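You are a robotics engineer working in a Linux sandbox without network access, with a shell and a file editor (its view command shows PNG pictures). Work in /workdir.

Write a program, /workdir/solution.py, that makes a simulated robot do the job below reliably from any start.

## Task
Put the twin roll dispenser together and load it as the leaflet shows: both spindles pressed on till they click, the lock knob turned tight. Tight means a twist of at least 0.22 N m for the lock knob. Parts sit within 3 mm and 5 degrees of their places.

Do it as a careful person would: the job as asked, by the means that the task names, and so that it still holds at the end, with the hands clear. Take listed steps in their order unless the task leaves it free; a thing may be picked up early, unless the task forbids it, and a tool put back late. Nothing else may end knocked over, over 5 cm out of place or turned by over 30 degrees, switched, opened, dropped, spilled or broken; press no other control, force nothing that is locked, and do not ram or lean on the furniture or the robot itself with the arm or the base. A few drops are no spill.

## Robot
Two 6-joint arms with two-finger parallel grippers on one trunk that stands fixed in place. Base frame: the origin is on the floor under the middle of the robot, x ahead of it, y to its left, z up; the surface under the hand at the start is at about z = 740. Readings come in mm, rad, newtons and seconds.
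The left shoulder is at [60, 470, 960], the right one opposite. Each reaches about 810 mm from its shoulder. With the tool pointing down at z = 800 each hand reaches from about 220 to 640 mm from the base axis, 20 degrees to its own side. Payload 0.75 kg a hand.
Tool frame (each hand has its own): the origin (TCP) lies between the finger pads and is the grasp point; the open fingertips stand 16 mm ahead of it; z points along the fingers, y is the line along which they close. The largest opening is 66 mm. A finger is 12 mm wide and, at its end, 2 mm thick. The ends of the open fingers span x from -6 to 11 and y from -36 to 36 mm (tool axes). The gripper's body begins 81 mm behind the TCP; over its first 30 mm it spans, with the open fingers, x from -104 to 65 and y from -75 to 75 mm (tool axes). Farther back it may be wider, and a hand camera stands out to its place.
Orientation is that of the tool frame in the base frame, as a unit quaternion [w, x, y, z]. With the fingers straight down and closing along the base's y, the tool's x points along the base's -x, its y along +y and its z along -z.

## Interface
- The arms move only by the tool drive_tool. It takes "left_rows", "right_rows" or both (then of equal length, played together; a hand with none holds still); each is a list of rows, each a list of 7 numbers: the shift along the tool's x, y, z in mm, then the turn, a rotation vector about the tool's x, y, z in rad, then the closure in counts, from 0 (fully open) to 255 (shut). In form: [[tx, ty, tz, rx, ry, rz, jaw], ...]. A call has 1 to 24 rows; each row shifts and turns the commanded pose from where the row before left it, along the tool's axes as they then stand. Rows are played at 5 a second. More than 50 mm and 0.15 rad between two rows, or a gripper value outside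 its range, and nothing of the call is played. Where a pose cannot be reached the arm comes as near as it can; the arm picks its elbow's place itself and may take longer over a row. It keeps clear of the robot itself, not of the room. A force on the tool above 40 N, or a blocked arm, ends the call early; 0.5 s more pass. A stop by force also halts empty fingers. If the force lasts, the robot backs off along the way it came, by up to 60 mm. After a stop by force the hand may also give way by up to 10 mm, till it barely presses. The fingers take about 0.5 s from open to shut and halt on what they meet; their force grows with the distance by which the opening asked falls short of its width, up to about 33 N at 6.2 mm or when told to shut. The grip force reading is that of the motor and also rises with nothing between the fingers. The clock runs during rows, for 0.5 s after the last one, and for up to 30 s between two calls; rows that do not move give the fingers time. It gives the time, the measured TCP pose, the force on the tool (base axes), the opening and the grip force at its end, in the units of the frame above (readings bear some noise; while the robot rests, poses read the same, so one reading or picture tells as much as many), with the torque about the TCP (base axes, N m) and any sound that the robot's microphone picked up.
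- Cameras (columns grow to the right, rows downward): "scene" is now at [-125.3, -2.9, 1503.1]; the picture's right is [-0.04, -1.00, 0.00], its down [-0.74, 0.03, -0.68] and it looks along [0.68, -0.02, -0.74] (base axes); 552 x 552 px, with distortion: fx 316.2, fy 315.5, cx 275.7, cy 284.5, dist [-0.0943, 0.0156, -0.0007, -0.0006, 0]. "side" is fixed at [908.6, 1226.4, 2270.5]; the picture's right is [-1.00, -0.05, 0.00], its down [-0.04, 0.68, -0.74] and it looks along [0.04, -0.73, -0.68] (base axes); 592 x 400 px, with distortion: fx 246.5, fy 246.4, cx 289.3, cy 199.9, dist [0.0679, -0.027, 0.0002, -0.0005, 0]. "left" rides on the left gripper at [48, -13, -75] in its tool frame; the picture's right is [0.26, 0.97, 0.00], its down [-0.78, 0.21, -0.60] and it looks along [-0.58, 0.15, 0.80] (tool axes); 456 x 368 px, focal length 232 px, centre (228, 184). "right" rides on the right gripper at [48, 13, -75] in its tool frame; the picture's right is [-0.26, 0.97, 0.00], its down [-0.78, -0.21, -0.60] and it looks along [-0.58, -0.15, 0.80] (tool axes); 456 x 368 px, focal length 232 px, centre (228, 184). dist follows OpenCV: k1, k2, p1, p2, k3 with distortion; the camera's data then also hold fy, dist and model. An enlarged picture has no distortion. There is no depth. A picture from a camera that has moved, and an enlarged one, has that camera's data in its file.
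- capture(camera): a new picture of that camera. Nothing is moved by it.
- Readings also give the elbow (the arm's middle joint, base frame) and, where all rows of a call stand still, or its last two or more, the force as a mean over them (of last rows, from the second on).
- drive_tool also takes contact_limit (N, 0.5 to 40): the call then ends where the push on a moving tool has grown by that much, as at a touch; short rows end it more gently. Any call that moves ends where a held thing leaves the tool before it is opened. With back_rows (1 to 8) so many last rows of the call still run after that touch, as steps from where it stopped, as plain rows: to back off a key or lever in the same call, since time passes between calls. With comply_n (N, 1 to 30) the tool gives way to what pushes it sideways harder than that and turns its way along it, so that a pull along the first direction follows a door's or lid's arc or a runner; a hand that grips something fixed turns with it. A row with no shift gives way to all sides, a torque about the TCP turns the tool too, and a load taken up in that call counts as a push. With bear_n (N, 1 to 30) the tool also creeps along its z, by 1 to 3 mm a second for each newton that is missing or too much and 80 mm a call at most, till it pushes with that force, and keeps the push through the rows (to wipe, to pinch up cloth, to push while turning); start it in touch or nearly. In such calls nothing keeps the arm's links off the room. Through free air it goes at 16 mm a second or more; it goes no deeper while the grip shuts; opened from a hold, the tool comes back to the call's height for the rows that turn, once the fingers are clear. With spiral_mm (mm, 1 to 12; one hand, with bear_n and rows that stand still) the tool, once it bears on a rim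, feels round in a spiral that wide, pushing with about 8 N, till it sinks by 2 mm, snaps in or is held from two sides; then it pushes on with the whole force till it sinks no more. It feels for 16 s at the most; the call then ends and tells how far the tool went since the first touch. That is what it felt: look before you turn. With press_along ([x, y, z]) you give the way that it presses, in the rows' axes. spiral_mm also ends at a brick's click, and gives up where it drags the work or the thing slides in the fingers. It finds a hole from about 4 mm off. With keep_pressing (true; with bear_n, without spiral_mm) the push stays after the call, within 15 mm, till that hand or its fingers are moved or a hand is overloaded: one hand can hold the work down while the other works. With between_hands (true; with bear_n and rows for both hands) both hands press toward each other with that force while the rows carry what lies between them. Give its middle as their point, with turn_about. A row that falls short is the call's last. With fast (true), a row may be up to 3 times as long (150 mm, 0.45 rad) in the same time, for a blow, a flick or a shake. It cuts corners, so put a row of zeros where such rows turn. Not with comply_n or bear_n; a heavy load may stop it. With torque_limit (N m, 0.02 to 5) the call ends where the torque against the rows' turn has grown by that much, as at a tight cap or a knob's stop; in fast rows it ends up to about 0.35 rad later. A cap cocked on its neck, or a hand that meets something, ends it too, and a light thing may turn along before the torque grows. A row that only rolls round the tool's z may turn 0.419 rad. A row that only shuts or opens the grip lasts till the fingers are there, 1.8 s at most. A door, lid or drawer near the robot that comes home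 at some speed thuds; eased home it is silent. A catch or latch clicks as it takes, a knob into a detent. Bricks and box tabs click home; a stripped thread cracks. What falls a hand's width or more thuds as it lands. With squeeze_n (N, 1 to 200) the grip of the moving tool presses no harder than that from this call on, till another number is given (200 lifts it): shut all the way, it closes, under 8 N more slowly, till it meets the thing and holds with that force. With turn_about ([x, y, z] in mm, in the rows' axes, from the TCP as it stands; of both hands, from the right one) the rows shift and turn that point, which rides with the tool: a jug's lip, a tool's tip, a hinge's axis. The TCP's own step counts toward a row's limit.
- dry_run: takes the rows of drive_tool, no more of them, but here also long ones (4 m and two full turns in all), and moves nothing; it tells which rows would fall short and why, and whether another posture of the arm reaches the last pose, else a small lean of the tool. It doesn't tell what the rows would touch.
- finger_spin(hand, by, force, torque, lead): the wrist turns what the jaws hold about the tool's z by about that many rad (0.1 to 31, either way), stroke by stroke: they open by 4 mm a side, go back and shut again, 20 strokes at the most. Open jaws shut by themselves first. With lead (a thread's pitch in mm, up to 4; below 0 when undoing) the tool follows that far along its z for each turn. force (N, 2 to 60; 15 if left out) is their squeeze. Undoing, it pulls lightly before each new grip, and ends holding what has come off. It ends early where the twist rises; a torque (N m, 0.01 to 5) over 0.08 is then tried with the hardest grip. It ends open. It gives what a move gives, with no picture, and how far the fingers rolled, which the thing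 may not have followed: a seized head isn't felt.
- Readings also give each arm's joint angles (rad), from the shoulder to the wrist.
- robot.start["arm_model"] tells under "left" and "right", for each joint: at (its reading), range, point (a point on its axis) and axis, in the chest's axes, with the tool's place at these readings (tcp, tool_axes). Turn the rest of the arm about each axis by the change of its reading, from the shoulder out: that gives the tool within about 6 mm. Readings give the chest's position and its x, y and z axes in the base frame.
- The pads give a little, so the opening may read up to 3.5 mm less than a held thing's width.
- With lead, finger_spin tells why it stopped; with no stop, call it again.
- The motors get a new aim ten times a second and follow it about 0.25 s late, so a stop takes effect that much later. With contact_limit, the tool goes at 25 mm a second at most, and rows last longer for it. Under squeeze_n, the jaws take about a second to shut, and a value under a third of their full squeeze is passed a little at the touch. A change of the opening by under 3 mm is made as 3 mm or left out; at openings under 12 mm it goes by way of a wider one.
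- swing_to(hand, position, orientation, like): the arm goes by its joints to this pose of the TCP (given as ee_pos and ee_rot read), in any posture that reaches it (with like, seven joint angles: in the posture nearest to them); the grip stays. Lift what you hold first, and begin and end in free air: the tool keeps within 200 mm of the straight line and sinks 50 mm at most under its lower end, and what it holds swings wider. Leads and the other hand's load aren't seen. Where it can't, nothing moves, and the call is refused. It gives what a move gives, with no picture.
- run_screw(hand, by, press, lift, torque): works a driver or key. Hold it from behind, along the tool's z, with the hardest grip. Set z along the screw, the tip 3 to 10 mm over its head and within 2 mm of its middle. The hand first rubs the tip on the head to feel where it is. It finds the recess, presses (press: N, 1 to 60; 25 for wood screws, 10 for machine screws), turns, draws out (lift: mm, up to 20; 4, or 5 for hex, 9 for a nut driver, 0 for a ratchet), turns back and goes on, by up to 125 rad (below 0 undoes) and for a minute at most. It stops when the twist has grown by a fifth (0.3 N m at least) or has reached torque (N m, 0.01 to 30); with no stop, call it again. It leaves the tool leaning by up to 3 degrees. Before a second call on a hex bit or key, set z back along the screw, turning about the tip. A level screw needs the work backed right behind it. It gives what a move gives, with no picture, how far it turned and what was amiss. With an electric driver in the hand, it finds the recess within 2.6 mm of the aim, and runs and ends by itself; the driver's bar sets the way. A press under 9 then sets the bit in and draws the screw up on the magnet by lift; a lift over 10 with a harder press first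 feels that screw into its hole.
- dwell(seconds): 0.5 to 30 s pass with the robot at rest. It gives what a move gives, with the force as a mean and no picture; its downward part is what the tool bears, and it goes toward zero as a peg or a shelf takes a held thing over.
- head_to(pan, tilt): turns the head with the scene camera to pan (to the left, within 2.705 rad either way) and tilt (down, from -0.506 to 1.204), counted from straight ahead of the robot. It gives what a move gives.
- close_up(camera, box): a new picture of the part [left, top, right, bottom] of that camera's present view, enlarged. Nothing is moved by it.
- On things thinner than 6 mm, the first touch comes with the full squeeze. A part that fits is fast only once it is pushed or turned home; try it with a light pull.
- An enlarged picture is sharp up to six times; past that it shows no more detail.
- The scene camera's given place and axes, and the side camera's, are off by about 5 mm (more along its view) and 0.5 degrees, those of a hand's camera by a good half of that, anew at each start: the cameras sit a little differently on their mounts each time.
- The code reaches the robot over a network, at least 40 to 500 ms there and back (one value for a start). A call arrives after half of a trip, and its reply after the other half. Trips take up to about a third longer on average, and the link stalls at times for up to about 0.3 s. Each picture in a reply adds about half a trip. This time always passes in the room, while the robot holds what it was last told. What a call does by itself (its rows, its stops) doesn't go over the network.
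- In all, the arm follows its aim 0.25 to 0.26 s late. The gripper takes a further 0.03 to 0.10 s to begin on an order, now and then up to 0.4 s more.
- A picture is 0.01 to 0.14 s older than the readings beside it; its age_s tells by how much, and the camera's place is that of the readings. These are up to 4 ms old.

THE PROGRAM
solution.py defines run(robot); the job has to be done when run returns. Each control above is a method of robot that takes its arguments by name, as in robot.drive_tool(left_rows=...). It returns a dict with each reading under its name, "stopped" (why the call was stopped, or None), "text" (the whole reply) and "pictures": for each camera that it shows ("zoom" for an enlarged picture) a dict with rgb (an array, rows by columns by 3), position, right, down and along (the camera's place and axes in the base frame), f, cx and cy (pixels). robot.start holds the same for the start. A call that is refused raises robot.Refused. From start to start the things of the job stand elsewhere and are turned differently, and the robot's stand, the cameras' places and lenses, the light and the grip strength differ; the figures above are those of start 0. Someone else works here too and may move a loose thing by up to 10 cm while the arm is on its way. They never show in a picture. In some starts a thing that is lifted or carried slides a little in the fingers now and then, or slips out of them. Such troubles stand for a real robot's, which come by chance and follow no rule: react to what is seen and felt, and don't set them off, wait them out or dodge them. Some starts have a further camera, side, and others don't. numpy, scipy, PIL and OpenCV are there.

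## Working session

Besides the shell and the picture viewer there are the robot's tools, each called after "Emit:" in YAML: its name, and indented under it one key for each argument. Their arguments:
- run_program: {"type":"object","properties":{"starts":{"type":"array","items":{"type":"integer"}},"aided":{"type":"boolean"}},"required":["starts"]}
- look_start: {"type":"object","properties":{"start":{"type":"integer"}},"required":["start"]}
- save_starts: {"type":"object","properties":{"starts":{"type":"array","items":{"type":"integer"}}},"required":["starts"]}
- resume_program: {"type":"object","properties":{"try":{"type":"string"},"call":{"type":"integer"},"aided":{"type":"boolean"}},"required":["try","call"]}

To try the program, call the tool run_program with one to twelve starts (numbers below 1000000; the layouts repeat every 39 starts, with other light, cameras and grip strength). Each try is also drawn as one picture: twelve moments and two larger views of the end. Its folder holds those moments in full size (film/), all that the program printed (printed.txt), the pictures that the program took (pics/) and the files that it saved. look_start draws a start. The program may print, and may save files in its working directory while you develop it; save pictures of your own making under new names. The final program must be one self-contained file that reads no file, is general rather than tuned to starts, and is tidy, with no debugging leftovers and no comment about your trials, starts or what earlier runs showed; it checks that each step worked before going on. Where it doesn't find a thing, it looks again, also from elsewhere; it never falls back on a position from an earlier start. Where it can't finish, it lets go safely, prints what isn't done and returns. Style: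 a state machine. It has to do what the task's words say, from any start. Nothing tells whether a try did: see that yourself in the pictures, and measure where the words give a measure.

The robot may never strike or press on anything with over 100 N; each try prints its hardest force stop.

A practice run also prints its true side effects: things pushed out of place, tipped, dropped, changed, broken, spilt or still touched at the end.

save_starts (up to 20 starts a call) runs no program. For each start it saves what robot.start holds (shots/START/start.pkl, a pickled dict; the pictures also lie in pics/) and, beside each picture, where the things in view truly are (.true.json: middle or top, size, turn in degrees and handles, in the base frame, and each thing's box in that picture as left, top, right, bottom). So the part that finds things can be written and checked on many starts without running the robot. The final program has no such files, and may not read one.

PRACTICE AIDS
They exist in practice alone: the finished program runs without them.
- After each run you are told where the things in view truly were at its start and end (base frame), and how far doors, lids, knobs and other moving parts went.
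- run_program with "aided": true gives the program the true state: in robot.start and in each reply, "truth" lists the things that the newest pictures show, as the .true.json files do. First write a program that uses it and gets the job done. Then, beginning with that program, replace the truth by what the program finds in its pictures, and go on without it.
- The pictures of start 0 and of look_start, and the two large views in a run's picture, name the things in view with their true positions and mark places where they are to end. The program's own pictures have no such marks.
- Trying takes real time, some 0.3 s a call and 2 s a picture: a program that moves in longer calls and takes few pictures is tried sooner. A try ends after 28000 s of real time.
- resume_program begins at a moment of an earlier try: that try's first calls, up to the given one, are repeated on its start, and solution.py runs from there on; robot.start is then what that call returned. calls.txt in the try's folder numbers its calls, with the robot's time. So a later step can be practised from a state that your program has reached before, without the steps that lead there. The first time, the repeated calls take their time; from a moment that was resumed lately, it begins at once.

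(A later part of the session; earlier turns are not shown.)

```bash
cd /workdir && cat src/60_plan.py
```

```text
# ----------------------------------------------------------------- planning

@dataclass
class Handling:
    """How a kind of part is held.

    One of the spots (in the part's frame) is brought to one of the contacts (in the
    tool frame) with the fingers leaning by one of the pitches (degrees). They come
    and go with the opening, and hold the width with the squeeze (N).
    """
    spots: list
    contacts: list
    pitches: range
    width: float
    opening: float
    squeeze: float = 200.0


HANDLING = {
    PLATE: Handling([(0, 0, 131)], [(4, 0, 7)], range(-30, 46, 15), 8, 36),
    SPINDLE: Handling([(0, 0, z) for z in (20, 70, 84)], [(4, 0, 4)], range(-45, 56, 10), 36, 62),
    RING: Handling([(0, 0, 8)], [(4, 0, 9.5)], range(-30, 41, 10), 56, 66),
    ROLL: Handling([(0, 0, 90)], [(4, -36, 5), (4, 36, 5)], range(-30, 31, 15), 30, 46, 8),
    SHUTTER: Handling([(x, 0, 80) for x in (-28, 28)], [(4, 0, 8)], range(-40, 41, 10), 4, 12),
    COVER: Handling([(0, 0, 123)], [(4, 0, 10)], range(-30, 41, 10), 42, 60),
    KNOB: Handling([(0, 0, 15)], [(0, 0, 7)], range(-40, 41, 20), 33, 46),
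}
PICK_HOVER = 50.0
FARTHEST = 690.0
CLEARING = 2.0
PARKED = np.array([-0.78, -0.39, 1.9, 0.0, 1.63, 0.0])


@dataclass(eq=False)
class Seat:
    """A part's place in the plate's frame.

    A hand serves it up to reach from its shoulder. The part starts to go in
    at mouth above it, and may be let go from drop above it.
    """
    shape: Shape
    pose: np.ndarray
    reach: float
    mouth: float
    drop: float = 0.0
    part: Thing = None

    def goals(self):
        """The poses in the plate's frame in which a part fills this seat."""
        period = self.shape.period if self.shape in (SHUTTER, COVER) else 15 * DEG
        return self.pose @ turn(Z, np.arange(0, 2 * np.pi - 0.01, period))


def leaflet():
    """The seats in the order in which they are filled."""
    pegs = (-PEG_X, PEG_X)
    return [*(Seat(SPINDLE, shift(x, 0, FLOOR), 690, 16) for x in pegs),
            *(Seat(RING, shift(x, 0, FLOOR), 670, 104, 30) for x in pegs),
            *(Seat(ROLL, shift(x, 0, FLOOR + 10), 595, 94, 26) for x in pegs),
            Seat(SHUTTER, shift(*SLOT), 570, 13.6),
            Seat(COVER, shift(z=FLOOR), 640, POST_TOP - FLOOR),
            Seat(KNOB, shift(z=FLOOR + 131), 570, 8)]


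@dataclass(eq=False)
class Move:
    """A hand takes a thing by a grip (the tool's pose in the thing's frame) to a goal.

    With a seat the goal is in the plate's frame; without one it is a spot on the bench.
    The hand lets go from rise above the goal.
    """
    cost: float
    hand: Hand
    thing: Thing
    grip: np.ndarray
    goal: np.ndarray
    rise: float
    seat: Seat = None

    @property
    def hover(self):
        return self.seat.mouth + 7 if self.seat else 12.0


@functools.cache
def hand_points(width):
    return skin(gripper_bodies(width), 11)


def distance_from(side, poses):
    return length(poses[..., :2, 3] - shoulder(side)[:2])


def grips_for(thing):
    """Tool poses in a thing's frame by which it can be taken as it stands."""
    way, pose = HANDLING[thing.shape], thing.pose
    if lies(pose):
        skews = np.add.outer((0, 180), (-28, -14, 0, 14, 28)).reshape(-1, 1) * DEG
        facings = turn(Z, np.arctan2(pose[1, 2], pose[0, 2]) + skews) @ turn(X, np.array([-15, 0, 15]) * DEG)
    else:
        facings = turn(Z, heading(pose) + np.arange(0, 360, {SHUTTER: 180, KNOB: 60}.get(thing.shape, 15)) * DEG)
    attitudes = (facings.reshape(-1, 1, 4, 4) @ pointing(0, np.array(way.pitches) * DEG)).reshape(-1, 4, 4)
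    tools = np.concatenate([shift(*spot) @ attitudes @ shift(*-np.array(contact))
                            for spot in carry(pose, np.array(way.spots)) for contact in way.contacts])
    tips = carry(tools, np.array([[x, side * (way.opening / 2 + 2), 16] for x in (-2, 10) for side in (-1, 1)]))
    back = np.maximum(TABLE + 1.5 - tips[..., 2].min(1), 0) / -tools[:, 2, 2]
    grips = (inverse(pose) @ tools @ shift(z=-back))[way.contacts[0][2] + back < 13.5]
    if thing.shape is SPINDLE:
        points = carry(grips, hand_points(way.opening))
        beside = (points[..., 2] > -3) & (points[..., 2] < SPINDLE.high[2] + 3)
        grips = grips[~(beside & (length(points[..., :2]) < SPINDLE.high[0] + 2.5)).any(1)]
    return grips


def grip_costs(shape, grips, seated):
    """What speaks against some grips, for a part that goes to its seat or that is only put down."""
    if shape is SPINDLE:
        skew, off_middle = abs(grips[:, 2, 1]), abs(grips[:, 2, 3] - 70)
        return np.where(seated & ((skew > 0.12) | (off_middle > 25)), np.inf, 6 * skew + off_middle / 30)
    if shape in (ROLL, KNOB):
        return np.where(lean(grips) > 174 * DEG, 0, np.inf if seated else 1)
    return 0.5 * grips[:, 0, 1] ** 2 * (shape is COVER)


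def platform_depth(hand, tools, points):
    """How deep the robot takes its gripper to be in its platform; it goes by its own readings."""
    return KEEP_OUT.depth(tool_pose(hand.side, hand.rig.calibration.joints(hand.side, tools)), points)


def route(hand, start, end, points, near, wide):
    """Tool poses from start to end that keep some points clear of the near relief, or None.

    The tool rises straight up, pauses, crosses by the joints and comes straight down.
    As far as the arm reaches, it stays well above the wide relief.
    """
    calibration = hand.rig.calibration
    first, last = calibration.joints(hand.side, np.array([start, end]))
    if np.isnan([first, last]).any():
        return None
    rows = int((abs(last - first) / (0.06, 0.1, 0.1, 0.12, 0.12, 0.12)).max()) + 3
    share = np.linspace(0, 1, 3 * rows + 1)
    slope = 14 * np.maximum(abs(share - share[:, None]) * 3 * rows - 1, 0)
    ladder = np.arange(0, 240, 6.0)

    def arch(need):
        lift = (need.clip(0) - slope).max(1)
        return np.minimum(np.maximum.accumulate(lift), np.maximum.accumulate(lift[::-1])[::-1])

    ways = []
    for tuck in (0, 0.3, 0.6):
        bulge = np.outer(np.sin(np.pi * share), (0, -tuck, tuck, 0, 0, 0))
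        poses = calibration.tool(hand.side, first + np.outer(share, last - first) + bulge)
        reached = within_limits(calibration.joints(hand.side, shift(z=ladder[:, None]) @ poses), 0.08)
        ceiling = np.r_[-1, ladder][reached.cumprod(0).sum(0)]
        least = arch(np.maximum(near.depth(poses, points) + 1.3 * near.margin,
                                platform_depth(hand, poses, hand_points(hand.OPENING)) + 8))
        if (least <= ceiling).all():
            wanted = arch(wide.depth(poses, points) + 32)
            lift = np.maximum(least, np.minimum(wanted, (ceiling + slope).min(1)))
            ways.append((np.maximum(wanted - lift, 0).mean() + 5 * tuck, lift, poses))
            if (lift >= wanted).all():
                break
    if not ways:
        return None
    _, lift, poses = min(ways, key=lambda way: way[0])
    up, down = (np.r_[np.linspace(0, height, int(height / 16) + 2), height, height] for height in lift[[0, -1]])
    return np.concatenate([shift(z=up) @ start, (shift(z=lift) @ poses)[::3], shift(z=down[::-1]) @ end])


class Planner:
    """Finds moves for one thing among all the others."""

    def __init__(self, rig, bench, thing):
        self.rig, self.bench, self.thing = rig, bench, thing
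        self.tight, self.near, self.wide = (bench.relief(margin, thing) for margin in (3, 9, 21))
        self.points = hand_points(HANDLING[thing.shape].opening)
        if thing.carrier:
            self.grips, self.picking = inverse(thing.local)[None], {thing.carrier: np.zeros(1)}
        else:
            grips = grips_for(thing)
            picking = {hand: self.effort(hand, thing.pose @ grips, 0, PICK_HOVER)[0] for hand in rig.hands.values()}
            usable = np.isfinite(list(picking.values())).any(0)
            self.grips = grips[usable]
            self.picking = {hand: cost[usable] for hand, cost in picking.items() if np.isfinite(cost).any()}

    def strain(self, hand, tools, hover):
        joints = self.rig.calibration.joints
        return (strain(joints(hand.side, tools)) + strain(joints(hand.side, shift(z=hover) @ tools))
                + 0.6 * (np.pi - lean(tools)) ** 2)

    def effort(self, hand, tools, cost, hover, drop=0.0):
        """Some costs plus what it takes to reach tool poses, and how far above each the hand has to stop."""
        cost = cost + np.zeros(tools.shape[:-2])
        cost[np.isfinite(cost)] += self.strain(hand, tools[np.isfinite(cost)], hover)
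        tried = np.isfinite(cost) & (cost <= np.sort(cost, axis=None)[:1200][-1])
        rise, crowded = np.full(cost.shape, np.inf), np.zeros(cost.shape)
        rise[tried] = np.maximum(self.tight.depth(tools[tried], self.points) + 1, 0)
        clear = rise <= drop
        clear[clear] = platform_depth(hand, tools[clear], self.points) < 0
        crowded[clear] = self.near.depth(tools[clear], self.points) > rise[clear]
        return np.where(clear, cost + rise / 25 + crowded, np.inf), rise

    def moves(self, goals, goal_costs, seat=None):
        """The best few moves of each hand to one of the goals."""
        frame = self.bench.one(PLATE).pose if seat else UPRIGHT
        hover, drop = (seat.mouth + 10, seat.drop) if seat else (PICK_HOVER, 0)
        for hand, picking in self.picking.items() if len(goals) else ():
            cost = goal_costs[:, None] + picking + grip_costs(self.thing.shape, self.grips, bool(seat))
            if self.thing.shape is ROLL:
                # A roll swings round to leaning fingers, so its goal has to be in reach of upright ones too.
                cost[np.ix_(distance_from(hand.side, frame @ goals) > 560, lean(self.grips) < 174 * DEG)] = np.inf
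            cost, rise = self.effort(hand, frame @ goals[:, None] @ self.grips, cost, hover, drop)
            for i in np.argsort(cost.min(1))[:12]:
                for j in np.argsort(cost[i])[:2]:
                    if np.isfinite(cost[i, j]):
                        yield Move(cost[i, j], hand, self.thing, self.grips[j], goals[i], rise[i, j], seat)

    def to_seats(self, seats):
        return [move for seat in seats for move in self.moves(seat.goals(), np.zeros(len(seat.goals())), seat)]

    def free_spots(self, yaws, room, gone=()):
        """Poses in which the thing would rest on bare wood with some room around it, once some parts are gone."""
        rest = self.thing.shape.rests[0]
        x, y = np.mgrid[240:640:15, -660:661:15].reshape(2, -1, 1)
        spots = (shift(x, y, TABLE) @ turn(Z, yaws)).reshape(-1, 4, 4)
        free = cv2.erode(np.uint8(self.bench.bare), disc(6 / CELL)) > 0
        free &= self.bench.relief(room, self.thing, *gone).heights <= TABLE
        rim = cv2.convexHull(np.float32(carry(rest, self.thing.shape.points)[:, :2]))[:, 0]
        rim = along_loop(np.pad(rim, ((0, 0), (0, 1))), 20)[0]
        for scale in (0, 0.33, 0.67, 1):
            centred = rim.mean(0) + scale * (rim - rim.mean(0))
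            spots = spots[Relief.lookup(free, carry(spots, centred)).all(1)]
        return spots @ rest

    def crowding(self, spots, room, gone=()):
        return self.bench.relief(room, self.thing, *gone).depth(spots, self.thing.shape.points[::3]) > 5

    def to_stopover(self, seats, station):
        """Moves that put the thing down where a hand can take it on to a seat of the plate at a station."""
        shape = self.thing.shape
        if shape is SHUTTER or not self.picking:
            return []
        grips = grips_for(Thing(shape, shift(z=TABLE) @ shape.rests[0]))
        goals = station @ np.concatenate([seat.goals() for seat in seats])
        fitting = {hand: self.effort(hand, goals[:, None] @ grips, grip_costs(shape, grips, True),
                                     seats[0].mouth + 10, seats[0].drop)[0].min(0) for hand in self.rig.hands.values()}
        fitting = {hand: cost for hand, cost in fitting.items() if np.isfinite(cost).any()}
        spots = self.free_spots(np.arange(0, 360, 30) * DEG, 15)
        for hands in (self.picking, fitting):
            spots = spots[sum((distance_from(hand.side, spots) < FARTHEST for hand in hands), np.zeros(len(spots))) > 0]
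        spots = spots[~in_the_way(shape, spots, station, 12)]
        spots = np.random.default_rng(0).permutation(spots)[:400]
        onward = np.full(len(spots), np.inf)
        for hand, cost in fitting.items():
            tools = spots[:, None] @ grips[np.isfinite(cost)]
            onward = np.minimum(onward, (cost[np.isfinite(cost)] + self.strain(hand, tools, PICK_HOVER)).min(1))
        onward += self.crowding(spots, 36) + in_the_way(shape, spots, station, 60)
        return list(self.moves(spots, onward + 3))

    def aside(self, parts):
        """Moves that put the thing down well away from some parts."""
        if self.thing.shape is SHUTTER:
            return []
        spots = np.random.default_rng(0).permutation(self.free_spots(np.arange(0, 360, 30) * DEG, 21))[:400]
        nearest = np.min([length(spots[:, :3, 3] - thing.middle) for thing in (*parts, self.bench.one(PLATE))], 0)
        return list(self.moves(spots, np.maximum(400 - nearest, 0) / 50 + self.crowding(spots, 45)))

    def to_station(self, seats, limit, movable):
        """Moves that bring the plate to where its remoteness and the clearing of that spot cost less than a limit."""
        plate = self.thing
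        spots = self.free_spots(heading(plate.pose) + np.arange(-180, 180, 10) * DEG, 15, movable)
        costs = remoteness(self.bench, seats, spots)
        spots, costs = spots[costs < limit], costs[costs < limit]
        costs += sum(CLEARING * in_the_way(part.shape, part.pose, spots) for part in movable)
        spots, costs = spots[costs < limit], costs[costs < limit]
        costs += abs(wrap(heading(spots) - heading(plate.pose))) + length(spots[:, :3, 3] - plate.pose[:3, 3]) / 400
        costs += 1.5 * self.crowding(spots, 30, movable) + 1.0 * self.crowding(spots, 60, movable)
        best = np.argsort(costs)
        best = np.r_[best[:150], best[150::len(best) // 300 + 1]]
        return list(self.moves(spots[best], costs[best]))

    def carrying(self, move, start):
        """The route by which a move carries its thing from a tool pose to above its goal, or None."""
        frame = self.bench.one(PLATE).pose if move.seat else UPRIGHT
        points = carry(inverse(self.thing.pose @ move.grip), skin(self.bench.with_riders(self.thing), 16))
        return route(move.hand, start, shift(z=move.hover) @ frame @ move.goal @ move.grip,
                     np.vstack([self.points, points]), self.near, self.wide)

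    def works(self, move):
        """Whether the hand gets to the thing, and with it to the goal."""
        pick = self.thing.pose @ move.grip
        parked = self.rig.calibration.tool(move.hand.side, PARKED)
        return self.carrying(move, pick) is not None and (self.thing.carrier or route(
            move.hand, parked, shift(z=PICK_HOVER) @ pick, self.points, self.near, self.wide) is not None)


def in_the_way(shape, poses, stations, room=0.0):
    """Whether a part would be under the plate at a station, or too near it to be picked up later."""
    points = carry(inverse(stations) @ poses, shape.points[::len(shape.points) // 24 + 1])
    gap = (abs(points[..., :2]) - PLATE.high[:2]).max(-1).min(-1)
    return gap < room + (70 if shape is KNOB else 18)


def remoteness(bench, seats, plate_poses):
    """How hard it would be to fill some seats with the plate at these poses.

    The plate can be moved again between the loading and the closing, so the closing
    counts no more than such a move while the loading is still to be done.
    """
    loading = closing = 0
    for seat in seats:
        costs = []
        for side in SIDES:
            far = np.mean([distance_from(side, part.pose) > FARTHEST for part in bench.loose(seat.shape)] or [0])
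            beyond = distance_from(side, plate_poses @ seat.pose) - seat.reach
            costs.append((np.maximum(beyond + 60, 0) / 45) ** 2 + 20 * (beyond > 0)
                         + far * {SHUTTER: 100, ROLL: 40, KNOB: 20, COVER: 10}.get(seat.shape, 4))
        if seat.shape in (SHUTTER, COVER, KNOB):
            closing = closing + np.minimum(*costs)
        else:
            loading = loading + np.minimum(*costs)
    return closing if seats[0].shape in (SHUTTER, COVER, KNOB) else loading + np.minimum(closing, 12 + closing / 40)


@contextlib.contextmanager
def supposing(thing, local, carrier=None):
    """Plan as if a thing stood somewhere else."""
    before, thing.carrier, thing.local = (thing.carrier, thing.local), carrier, local
    yield
    thing.carrier, thing.local = before


def first_that_works(options, sequel=None, tries=8):
    """The cheapest of some (move, planner) pairs that works and after which the sequel finds a way on."""
    for move, planner in sorted(options, key=lambda option: option[0].cost):
        if not planner.works(move):
            continue
        if move.seat or not sequel:
            return move
        with supposing(move.thing, move.goal):
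            goes_on = sequel(move.thing)
        tries -= 1
        if goes_on or not tries:
            return move if goes_on else None
    return None


class Strategy:
    """Chooses the next move toward filling the empty seats in their order.

    The plate is brought to a station that both hands reach well; small parts that lie there
    are put aside first. Then each part goes to its seat, by a stopover if it needs another grip.
    """

    def __init__(self, rig, bench, empty):
        self.rig, self.bench, self.empty = rig, bench, empty
        self.plate, self.shape = bench.one(PLATE), empty[0].shape

    def seats(self, shape):
        return [seat for seat in self.empty if seat.shape is shape]

    def next_move(self):
        held = next((thing for thing in self.bench.things if isinstance(thing.carrier, Hand)), None)
        if held is self.plate:
            return self.shifting_plate(np.inf, [])
        if held:
            return self.fitting([held]) if held.shape is self.shape else self.clearing(held, self.plate.pose)
        parts = self.bench.loose(self.shape)
        if self.shape is KNOB:
            return self.fitting(parts) or self.making_room(parts)
        movable = [part for shape in (SPINDLE, RING, ROLL, KNOB) for part in self.bench.loose(shape)]
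        riders = sum(thing.carrier is self.plate for thing in self.bench.things)
        move = self.shifting_plate(remoteness(self.bench, self.empty, self.plate.pose) - 3 - riders, movable)
        if self.shape is COVER and not move and not self.knob_follows():
            move = (self.clearing(self.bench.one(KNOB), self.plate.pose, lambda _: self.knob_follows())
                    or self.shifting_plate(np.inf, movable, lambda _: self.fitting(parts) and self.knob_follows()))
        return (move or self.fitting(parts) or self.making_room(parts)
                or self.shifting_plate(np.inf, movable, lambda _: self.fitting(parts)))

    def knob_follows(self):
        """Whether the knob can still be fitted once the cover is on and the plate cannot be moved any more."""
        with supposing(self.bench.one(COVER), self.empty[0].pose, self.plate):
            return not self.bench.one(KNOB) or Strategy(self.rig, self.bench, self.empty[1:]).next_move()

    def fitting(self, parts, stopovers=True):
        """The best move for one of some parts toward its seat."""
        seats, planners = self.seats(self.shape), [Planner(self.rig, self.bench, part) for part in parts]
        options = [(move, planner) for planner in planners for move in planner.to_seats(seats)]
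        move = first_that_works(options)
        if stopovers and (not move or move.cost > 4.5):
            options += [(move, planner) for planner in planners for move in planner.to_stopover(seats, self.plate.pose)]
            move = first_that_works(options, lambda part: self.fitting([part], False))
        return move

    def clearing(self, part, station, sequel=None):
        """A move that takes a part out of the way of the plate at a station."""
        planner = Planner(self.rig, self.bench, part)
        moves = planner.to_stopover(self.seats(part.shape), station)
        return first_that_works([(move, planner) for move in moves], sequel, 3)

    def making_room(self, parts):
        """A move of a neighbour after which one of some parts can be fitted."""
        others = [thing for thing in self.bench.things
                  if thing.shape is not self.shape and self.seats(thing.shape) and not thing.carrier]
        for thing in sorted(others, key=lambda thing: min(length(thing.middle - part.middle) for part in parts))[:3]:
            planner = Planner(self.rig, self.bench, thing)
            options = [(move, planner) for move in planner.aside(parts)]
            if move := first_that_works(options, lambda _: self.fitting(parts), 2):
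                return move
        return None

    def shifting_plate(self, limit, movable, sequel=None):
        """A move of the plate to a station that costs less than a limit, or of a part that lies there."""
        planner = Planner(self.rig, self.bench, self.plate)
        moves = planner.to_station(self.empty, limit, movable) if limit > 0 else []
        for move in sorted(moves, key=lambda move: move.cost)[:24:2]:
            blockers = [part for part in movable if in_the_way(part.shape, part.pose, move.goal)]
            if not first_that_works([(move, planner)], None if blockers else sequel):
                continue
            if not blockers:
                return move
            if all(clearings := [self.clearing(part, move.goal) for part in blockers]):
                return min(clearings, key=lambda clearing: clearing.cost)
        return None
```

```bash
cd /workdir && cat src/70_job.py
```

```text
# ------------------------------------------------------------------ the job

# Postures for the calibration, for the right arm: x, y, z, then pitch, tilt and roll in degrees.
TOUR = ((340, -470, 960, 0, 0, 0), (330, -250, 1000, -15, 0, 0), (380, -80, 950, 0, 0, -69),
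        (420, -130, 960, 22, 0, 75), (520, -300, 950, 15, 0, 143), (520, -440, 960, 0, 0, -143),
        (450, -540, 1000, -10, 0, 75), (400, -350, 950, 0, 22, 29), (420, -220, 950, 0, -22, -29),
        (470, -30, 960, 35, 0, 0))
# Postures from which a hand camera looks behind things.
OUTLOOKS = ((400, -560, 1020, 0, 0, 0), (560, -520, 1000, 15, 0, 0), (560, -250, 1000, 15, 0, 0),
            (480, -60, 1000, 25, 0, 0), (360, -220, 1020, 0, 0, 0))

# The twist reading at which the knob counts as tight: what is asked for, plus the wrist's own friction.
TIGHT = 0.22 + 0.1
LEAD = 1.25 / (2 * np.pi)
# How far above its seat the cover is when its top meets the post.
ON_POST_TIP = 25.0


def tour_posture(x, y, z, pitch, tilt, roll):
    facing = turn(Z, np.arctan2(*(np.array([x, y]) - shoulder("right")[:2])[::-1]))
    return joints_for("right", shift(x, y, z) @ facing @ turn(X, tilt * DEG) @ pointing(0, pitch * DEG, roll * DEG))


def around(points, margin):
    """Corners of a box around some points."""
    return np.array(list(itertools.product(*zip(points.min(0) - margin, points.max(0) + margin))))


def holds(hand, thing):
    """Whether the shut fingers stand as far apart as the thing is wide."""
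    return max(HANDLING[thing.shape].width - 7, 1) < hand.width < HANDLING[thing.shape].width + 7


class Job:
    """The state machine. Each state is a method that does its work and returns the next state.

    calibrate -> survey -> check -> choose -> approach -> grip -> transport -> align -> insert
    (-> press or tighten) -> release -> survey, until all seats are filled. search looks for a
    part that the survey does not show. A Trouble leads to recover, and too many to give_up.
    """

    MOST_SETBACKS = 20
    MOST_STROKES = 13

    def __init__(self, robot):
        self.rig, self.bench, self.seats = Rig(robot), Bench(), leaflet()
        self.wood_tones, self.move, self.setbacks = {}, None, 0
        self.searched, self.strokes, self.snug = False, 0, False

    def run(self, state):
        while state:
            try:
                state = state()
            except Trouble as trouble:
                state = self.after(trouble)

    def after(self, trouble):
        print(f"Setback: {trouble}.")
        self.setbacks += 1
        return self.recover if self.setbacks < self.MOST_SETBACKS else self.give_up

    # -------- helpers

    @property
    def plate(self):
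        return self.bench.one(PLATE)

    @property
    def empty(self):
        return [seat for seat in self.seats if not seat.part]

    def load_of(self, hand):
        return next((thing for thing in self.bench.things if thing.carrier is hand), None)

    def travel(self, hand, pose):
        """Take a hand and what it holds over everything to a pose, or as low over it as is free."""
        load = self.load_of(hand)
        points = hand_points(hand.width)
        near, wide = (self.bench.relief(margin) for margin in (3, 21))
        if load:
            points = np.vstack([points, carry(inverse(hand.pose), skin(self.bench.with_riders(load), 16))])
            pose = shift(z=wide.depth(pose[None], points)[0] + 25) @ pose
        path = route(hand, hand.pose, pose, points, near, wide)
        if path is None:
            raise Trouble(f"there is no way for the {hand.side} hand")
        hand.follow(path)

    def park(self, hand):
        """Take a hand out of the scene camera's way; with a load it stays over the bench."""
        if self.load_of(hand):
            self.travel(hand, self.rig.calibration.tool(hand.side, hand.q * (0, 1, 1, 1, 1, 1)))
        elif abs(hand.q - PARKED).max() > 0.1:
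            self.travel(hand, self.rig.calibration.tool(hand.side, PARKED))
            hand.swing(PARKED)

    def look(self, camera, points=None):
        view = self.rig.view(camera, points)
        return [sort_colours(view, self.wood_tones)] if view else []

    def arms(self):
        return [body for hand in self.rig.hands.values() for body in hand.bodies("scene")]

    def hiding(self, thing):
        return self.bench.hiding(thing, self.arms())

    def goal(self, height=0.0):
        """The pose of the moved thing at some height over its goal."""
        return shift(z=height) @ (self.plate.pose if self.move.seat else UPRIGHT) @ self.move.goal

    def tool_at(self, height):
        return self.goal(height) @ inverse(self.move.thing.local)

    def height(self):
        return self.move.thing.middle[2] - carry(self.goal(), self.move.thing.shape.middle[None])[0, 2]

    def poise(self, height, tolerance=0.9):
        """Hold the thing just above its goal, as exactly as the arm can."""
        self.move.hand.settle(self.tool_at(height), tolerance, self.move.thing.local[:3, 3])

    def sink(self, floor, force=9.0, step=9.0, most=20):
        """Lower the held thing to a height over its goal, or till a force holds it up; gives the height.

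        Where it stalls, the arm pushes harder, by most newtons at the most.
        """
        hand, push = self.move.hand, 0
        while (height := self.height()) > floor + 2 and push <= most:
            hand.go(self.tool_at(max(height - step, floor)), 4, push)
            self.confirm_hold()
            if self.height() > height - 1:
                if hand.force > force:
                    break
                push, step = push + 5, min(step, 5)
        return self.height()

    def feel_way_on(self, mouth, **gently):
        """Lower the held thing past a height at which it may catch; if it does, try a little to each side."""
        move, goal = self.move, self.move.goal
        for radius, angle in [(0, 0), *itertools.product((1.7, 3.2), np.arange(0, 720, 144) * DEG)]:
            move.goal = shift(radius * np.cos(angle), radius * np.sin(angle)) @ goal
            if radius:
                self.poise(mouth + 5)
            if self.sink(mouth - 7, **gently) < mouth - 4:
                return
        raise Trouble(f"the {move.thing.shape.name} does not find its way on")

    def let_go(self):
        hand = self.move.hand
        hand.load = 0.0
        hand.go(hand.pose, push=0)
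        hand.open(HANDLING[self.move.thing.shape].opening)

    def set_down(self):
        """Carry the held thing to a free spot, if there is a way, and lower it there until it rests."""
        hand, thing = self.move.hand, self.move.thing
        planner = Planner(self.rig, self.bench, thing)
        if move := first_that_works([(move, planner) for move in planner.aside([])]):
            hand.follow(planner.carrying(move, hand.pose))
        self.move = Move(0, hand, thing, inverse(thing.local), shift(z=TABLE - thing.points[:, 2].min()) @ thing.pose, 0)
        self.sink(-2)
        self.release()

    def confirm_hold(self):
        if not holds(self.move.hand, self.move.thing):
            raise Trouble(f"the {self.move.thing.shape.name} is not in the hand")

    def inspect(self, plate_too=True):
        """Look how the held thing lies in the fingers, and where the plate is."""
        move, hand, thing = self.move, self.move.hand, self.move.thing
        points = around(np.vstack([thing.points, self.plate.points]) if move.seat else thing.points, 12)
        views = self.look(hand.side, points) + self.look("scene", points)
        if move.seat and plate_too:
            self.inspect_plate(views)
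        before, fits = thing.local, []
        for swing in (0, -12, 12, -24, 24):
            thing.local = turn(Y, swing * DEG) @ before
            score = judge(thing, views, self.hiding(thing), IN_HAND, frame=hand.pose) or 0
            fits.append((score - 0.18 * bool(swing), thing.local))
            if score > 0.65:
                break
        score, thing.local = max(fits, key=lambda entry: entry[0])
        if score < 0.3:
            thing.local = before
            raise Trouble(f"the {thing.shape.name} does not show in the hand")

    def inspect_plate(self, views):
        """Refit the plate. Under the cover its edges mislead, so there only a clear shift counts."""
        plate, before = self.plate, self.plate.pose
        score = self.bench.track(plate, views, self.arms())
        if score is not None and score < SURE:
            raise Trouble("the back plate is no longer where it was")
        if self.move.thing.shape is COVER and length(plate.points - carry(before, PLATE.points)).max() < 4:
            plate.pose = before

    # -------- states

    def calibrate(self):
        """Fit the errors of the cameras and the arms to the grain of the bench."""
        rig = self.rig
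        for hand in rig.hands.values():
            hand.swing(PARKED)
        tiles = [rig.picture("scene", around(np.array([[x, y, TABLE]]), (125, 125, 0)))
                 for x in (370, 660) for y in range(-560, 561, 280)]
        given = picture_pose(tiles[0])
        grain = BenchMap([View("scene", tile, given) for tile in tiles])
        for side, hand in rig.hands.items():
            for stop in TOUR:
                hand.swing(tour_posture(*stop))
                picture = rig.picture(side)
                view = View(side, picture, picture_pose(picture))
                matches = grain.locate(view)
                if matches:
                    rig.calibration.add(view, picture_pose(picture), hand.q, matches, given)
            hand.swing(PARKED)
        rig.calibration.solve(given)
        return self.survey

    def survey(self):
        """With the arms out of the way, find where everything stands."""
        bench = self.bench
        for hand in self.rig.hands.values():
            self.park(hand)
        tiles = [self.rig.view("scene", around(np.array([[560, y, TABLE]]), (350, 190, 0)))
                 for y in (-185, 185, -555, 555)]
        view = sort_colours(BenchMap(tiles).view, self.wood_tones)
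        if not bench.top.any():
            bench.outline_top(view)
        bench.update(view, self.arms())
        return self.check if self.plate else self.search

    def check(self):
        """See that the part that was put on last sits in its place."""
        seat = self.move and self.move.seat
        if seat and seat.part:
            part = seat.part
            views = self.look("scene", around(np.vstack([part.points, self.plate.points]), 12))
            self.bench.track(self.plate, views, self.arms())
            seen = Thing(part.shape, part.pose)
            score = judge(seen, views, self.hiding(part), ANYHOW)
        return self.choose

    def search(self):
        """Look for missing parts from above, with the hand cameras."""
        bench = self.bench
        self.searched = True
        for hand in [hand for hand in self.rig.hands.values() if not self.load_of(hand)]:
            for x, y, *attitude in OUTLOOKS:
                if bench.missing():
                    self.travel(hand, self.rig.calibration.tool(hand.side, tour_posture(x, y, *attitude)))
                    bench.search(self.look(hand.side)[0], hand.bodies(hand.side))
            self.park(hand)
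        for shape in (PLATE, self.empty[0].shape):
            if not bench.loose(shape):
                raise Trouble(f"the {shape.name} does not show")
        return self.choose

    def choose(self):
        """Plan the next move: a part to its seat or to a stopover, or the plate into better reach."""
        if not self.empty:
            print("The dispenser is put together and loaded.")
            return None
        if self.strokes:
            return self.revisit
        shape = self.empty[0].shape
        if not self.bench.loose(shape) or (self.bench.missing() and not self.searched):
            return self.search
        self.move = Strategy(self.rig, self.bench, self.empty).next_move()
        if not self.move:
            raise Trouble(f"there is no way to fit the {shape.name}")
        return self.transport if self.move.thing.carrier else self.approach

    def approach(self):
        """Bring the open hand over the thing and see that it is still there."""
        move, hand, thing = self.move, self.move.hand, self.move.thing
        hand.jaw = hand.counts(HANDLING[thing.shape].opening)
        self.travel(hand, shift(z=PICK_HOVER) @ thing.pose @ move.grip)
        before = thing.middle
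        score = self.bench.track(thing, self.look(hand.side, around(thing.points, 15)), hand.bodies(hand.side))
        if (score or 0) < SURE or length(thing.middle - before) > 10:
            raise Trouble(f"the {thing.shape.name} is no longer where it was")
        return self.grip

    def grip(self):
        """Lower the fingers around the thing, step by step in case they meet something, and shut them."""
        move, hand, thing = self.move, self.move.hand, self.move.thing
        way, pick = HANDLING[thing.shape], thing.pose @ move.grip
        hand.settle(shift(z=PICK_HOVER - 10) @ pick, 2.0)
        for height in (20, 4):
            hand.go(shift(z=height) @ pick, 8)
            if hand.pose[2, 3] > pick[2, 3] + height + 6:
                raise Trouble(f"the fingers met something over the {thing.shape.name}")
        hand.settle(pick, 1.2)
        hand.open(0, squeeze_n=way.squeeze)
        self.confirm_hold()
        thing.put_on(hand)
        thing.local = shift(y=inverse(move.grip)[1, 3] - thing.local[1, 3]) @ thing.local
        hand.load = sum(other.shape.mass for other in self.bench.things if thing in (other, other.carrier))
        return self.transport

    def transport(self):
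        """Carry the thing over everything until it is right above its goal."""
        move, hand = self.move, self.move.hand
        move.grip = inverse(move.thing.local)
        path = Planner(self.rig, self.bench, move.thing).carrying(move, hand.pose)
        if path is None:
            raise Trouble(f"there is no way to carry the {move.thing.shape.name}")
        above = length(path[:, :2, 3] - path[-1, :2, 3]) < 0.1
        hand.follow(path[:above.argmax() + 1])
        self.confirm_hold()
        return self.align

    def align(self):
        """Set the thing just over its goal by what the cameras show."""
        move, hand, thing = self.move, self.move.hand, self.move.thing
        for _ in range(4):
            planned = self.tool_at(0)
            self.inspect()
            if length(carry(planned, FINGER.points) - carry(self.tool_at(0), FINGER.points)).max() > 12:
                return self.choose
            miss = length(thing.points - carry(self.goal(move.hover), thing.shape.points)).max()
            if self.height() > move.hover + 10:
                hand.go(self.tool_at(self.height()))
            self.poise(move.hover, 0.9 if move.seat else 3.0)
            if miss < 3 or not move.seat:
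                break
        return {SHUTTER: self.slot_in, COVER: self.close, KNOB: self.thread}.get(thing.shape, self.enter) if move.seat else self.lower

    def enter(self):
        """Start the thing onto its peg or spindle."""
        self.feel_way_on(self.move.seat.mouth)
        return self.press if self.move.thing.shape is SPINDLE else self.lower

    def lower(self):
        """Lower the thing to where it is let go."""
        self.sink(self.move.rise + 6 if self.move.rise else -2)
        return self.release

    def close(self):
        """Lower the cover over the rolls, with its front wall well clear of the shutter, and onto the post."""
        move, hand = self.move, self.move.hand
        for height in range(130, 35, -13):
            aim = self.goal(height) @ shift(y=-5) @ inverse(move.thing.local)
            hand.go(aim, 5)
            if length(hand.pose[:3, 3] - aim[:3, 3]) > 7:
                raise Trouble("the cover met something on its way down")
        self.poise(ON_POST_TIP + 6)
        self.feel_way_on(ON_POST_TIP, step=4.5, most=5)
        return self.drop_in

    def drop_in(self):
        """Lower the cover into the plate's rim; where it lands on the rim, lift it and try it turned a little."""
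        move, hand, goal = self.move, self.move.hand, self.move.goal
        for twist in (0, 0.4, -0.4, 0, 0.8, -0.8, 1.3, -1.3, 2, -2):
            move.goal = goal @ turn(Z, twist * DEG)
            self.poise(14)
            if self.sink(-2, step=3.5, most=5) < 1.5:
                return self.release
            hand.go(self.tool_at(16), 4, push=0)
            self.inspect(plate_too=False)
        raise Trouble("the cover does not drop into the plate's rim")

    def slot_in(self):
        """Dip the shutter's corner under the fingers into the slot, slide it to the slot's end and set it upright."""
        move, hand, mouth = self.move, self.move.hand, self.move.seat.mouth
        end = np.sign(inverse(move.thing.local)[0, 3])
        corner = shift(end * SHUTTER.high[0])

        def lead(inset, across, height, tilt):
            pose = self.goal(height) @ corner @ shift(-end * inset, across) @ turn(Y, end * tilt * DEG) @ inverse(corner)
            hand.go(pose @ inverse(move.thing.local), 2, push=0)
            return (inverse(self.goal() @ corner) @ move.thing.pose @ corner)[:3, 3]

        lead(4, 0, mouth + 3, 6)
        for across in (0, 0, 1.5, -1.5, 2.5, -2.5, 3.5, -3.5):
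            _, across, height = lead(4, across, mouth - 3.5, 6)
            if height < mouth - 2:
                break
        else:
            raise Trouble("the shutter does not find its slot")
        along = lead(-4, across, mouth - 4, 6)[0]
        lead(-end * along - 1, across, mouth - 4, 0)
        goal, move.goal = move.goal, move.goal @ shift(along, across)
        self.sink(-2)
        move.goal = goal
        return self.confirm_slot

    def confirm_slot(self):
        """See that the shutter's lower edge is all the way down in the slot before it is let go."""
        self.inspect()
        edge = np.outer((-1, 1), SHUTTER.high * (1, 0, 0))
        if length(carry(self.move.thing.pose, edge) - carry(self.goal(), edge)).max() > 3.5:
            raise Trouble("the shutter does not stand in its slot")
        return self.release

    def press(self):
        """Push a spindle down until it clicks."""
        hand = self.move.hand
        for push in range(14, 85, 7):
            reply = hand.go(self.tool_at(max(0, self.height() - 4)), 4, push)
            if "snap" in reply["text"] or reply["stopped"]:
                break
        hand.go(self.tool_at(0), push=0)
        if "snap" not in reply["text"]:
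            raise Trouble("the spindle did not click")
        return self.release

    def thread(self):
        """Set the knob on the post with the wrist turned back, and see that a first stroke draws it on."""
        move, hand, knob = self.move, self.move.hand, self.move.thing
        hand.roll(-hand.ROLL_RANGE - hand.rolled, 0.41)
        move.goal = move.goal @ turn(Z, heading(knob.pose) - heading(self.goal()))
        aim = np.zeros(2)
        for _ in range(4):
            hand.settle(shift(*aim) @ self.tool_at(move.seat.mouth + 3), 0.6, knob.local[:3, 3])
            touch = self.sink(0, 5, 3)
            miss = (knob.pose - self.goal())[:2, 3]
            aim -= 0.5 * miss
            if length(miss) < 1:
                break
        stroke = np.arange(0, 2 * hand.ROLL_RANGE, 0.14)
        hand.follow(self.goal(touch - 1 - LEAD * stroke) @ turn(Z, -stroke) @ inverse(knob.local), push=4)
        if 0.5 < touch - self.height() < 3.5:
            self.strokes = 1
            self.inspect()
            if length((knob.pose - self.goal())[:2, 3]) < 1.8:
                return self.regrip
        self.strokes = 0
        hand.roll(-hand.ROLL_RANGE - 0.2 - hand.rolled, 0.41)
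        hand.go(shift(z=12) @ hand.pose, 3, push=0)
        raise Trouble("the lock knob does not catch the thread")

    def screw(self):
        """Turn the knob by one stroke, pushing so that the dispenser does not turn along."""
        hand = self.move.hand
        hand.bear_down(8)
        self.snug = bool(hand.roll(hand.ROLL_RANGE - hand.rolled, 0.24, torque_limit=0.15)["stopped"])
        return self.regrip

    def tighten(self):
        """Turn the snug knob on in small steps until the twist shows that it is tight."""
        hand, twists, held = self.move.hand, [0], 0
        hand.bear_down(12)
        while len(twists) < 16 and held < TIGHT + 0.08 and self.height() > -4:
            hand.roll(0.08, 0.1)
            twists.append(hand.twist)
            held = max(held, np.mean(twists[-2:]))
        self.snug = held > TIGHT / 2
        return self.release if held > TIGHT else self.regrip

    def regrip(self):
        """Let the knob go, turn the wrist back and take the knob again where the camera shows it."""
        hand, knob = self.move.hand, self.move.thing
        self.let_go()
        knob.put_on(self.plate)
        self.strokes += 1
        if self.strokes > self.MOST_STROKES:
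            return self.give_up
        hand.roll(-KNOB.period * int((hand.ROLL_RANGE + 0.1 + hand.rolled) / KNOB.period), 0.41)
        seen = Thing(KNOB, shift(*knob.pose[:3, 3]) @ turn(Z, heading(knob.pose)))
        views = self.look(hand.side, around(knob.points, 10))
        if (judge(seen, views, hand.bodies(hand.side), ON_POST) or 0) > SURE:
            knob.pose = seen.pose
        yaw = heading(hand.pose) + wrap(6 * (heading(knob.pose) - heading(hand.pose))) / 6
        hand.settle(shift(*knob.pose[:3, 3] + (0, 0, 24)) @ turn(Z, yaw) @ turn(X, np.pi), 1.0)
        hand.open(0)
        knob.put_on(hand)
        if not holds(hand, knob):
            self.strokes = 0
            raise Trouble("the lock knob is not on the post")
        return self.tighten if self.snug else self.screw

    def revisit(self):
        """Come back to the knob that is on the post but not yet tight."""
        self.travel(self.move.hand, self.goal(35) @ self.move.grip)
        return self.regrip

    def release(self):
        """Open the fingers and note where the thing now is."""
        move, thing = self.move, self.move.thing
        self.let_go()
        thing.put_on(self.plate if move.seat else None)
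        thing.pose = self.goal()
        if move.seat:
            move.seat.part = thing
        return self.survey

    def recover(self):
        """Let go of what is not properly held or must not be lifted, and take stock."""
        if self.move:
            hand, thing = self.move.hand, self.move.thing
            if thing.carrier is hand and self.strokes:
                thing.put_on(self.plate)
            elif thing.carrier is hand and not holds(hand, thing):
                self.bench.put_down(thing)
            if not self.load_of(hand):
                self.let_go()
        return self.survey

    def give_up(self):
        """Put down what is held, take the hands away and tell what is left."""
        print("Not done:", ", ".join(seat.shape.name for seat in self.empty) + ".")
        with contextlib.suppress(Trouble):
            self.recover()
            if self.move and self.load_of(self.move.hand):
                self.set_down()
            for hand in self.rig.hands.values():
                self.park(hand)
        return None


def run(robot):
    job = Job(robot)
    job.run(job.calibrate)
```

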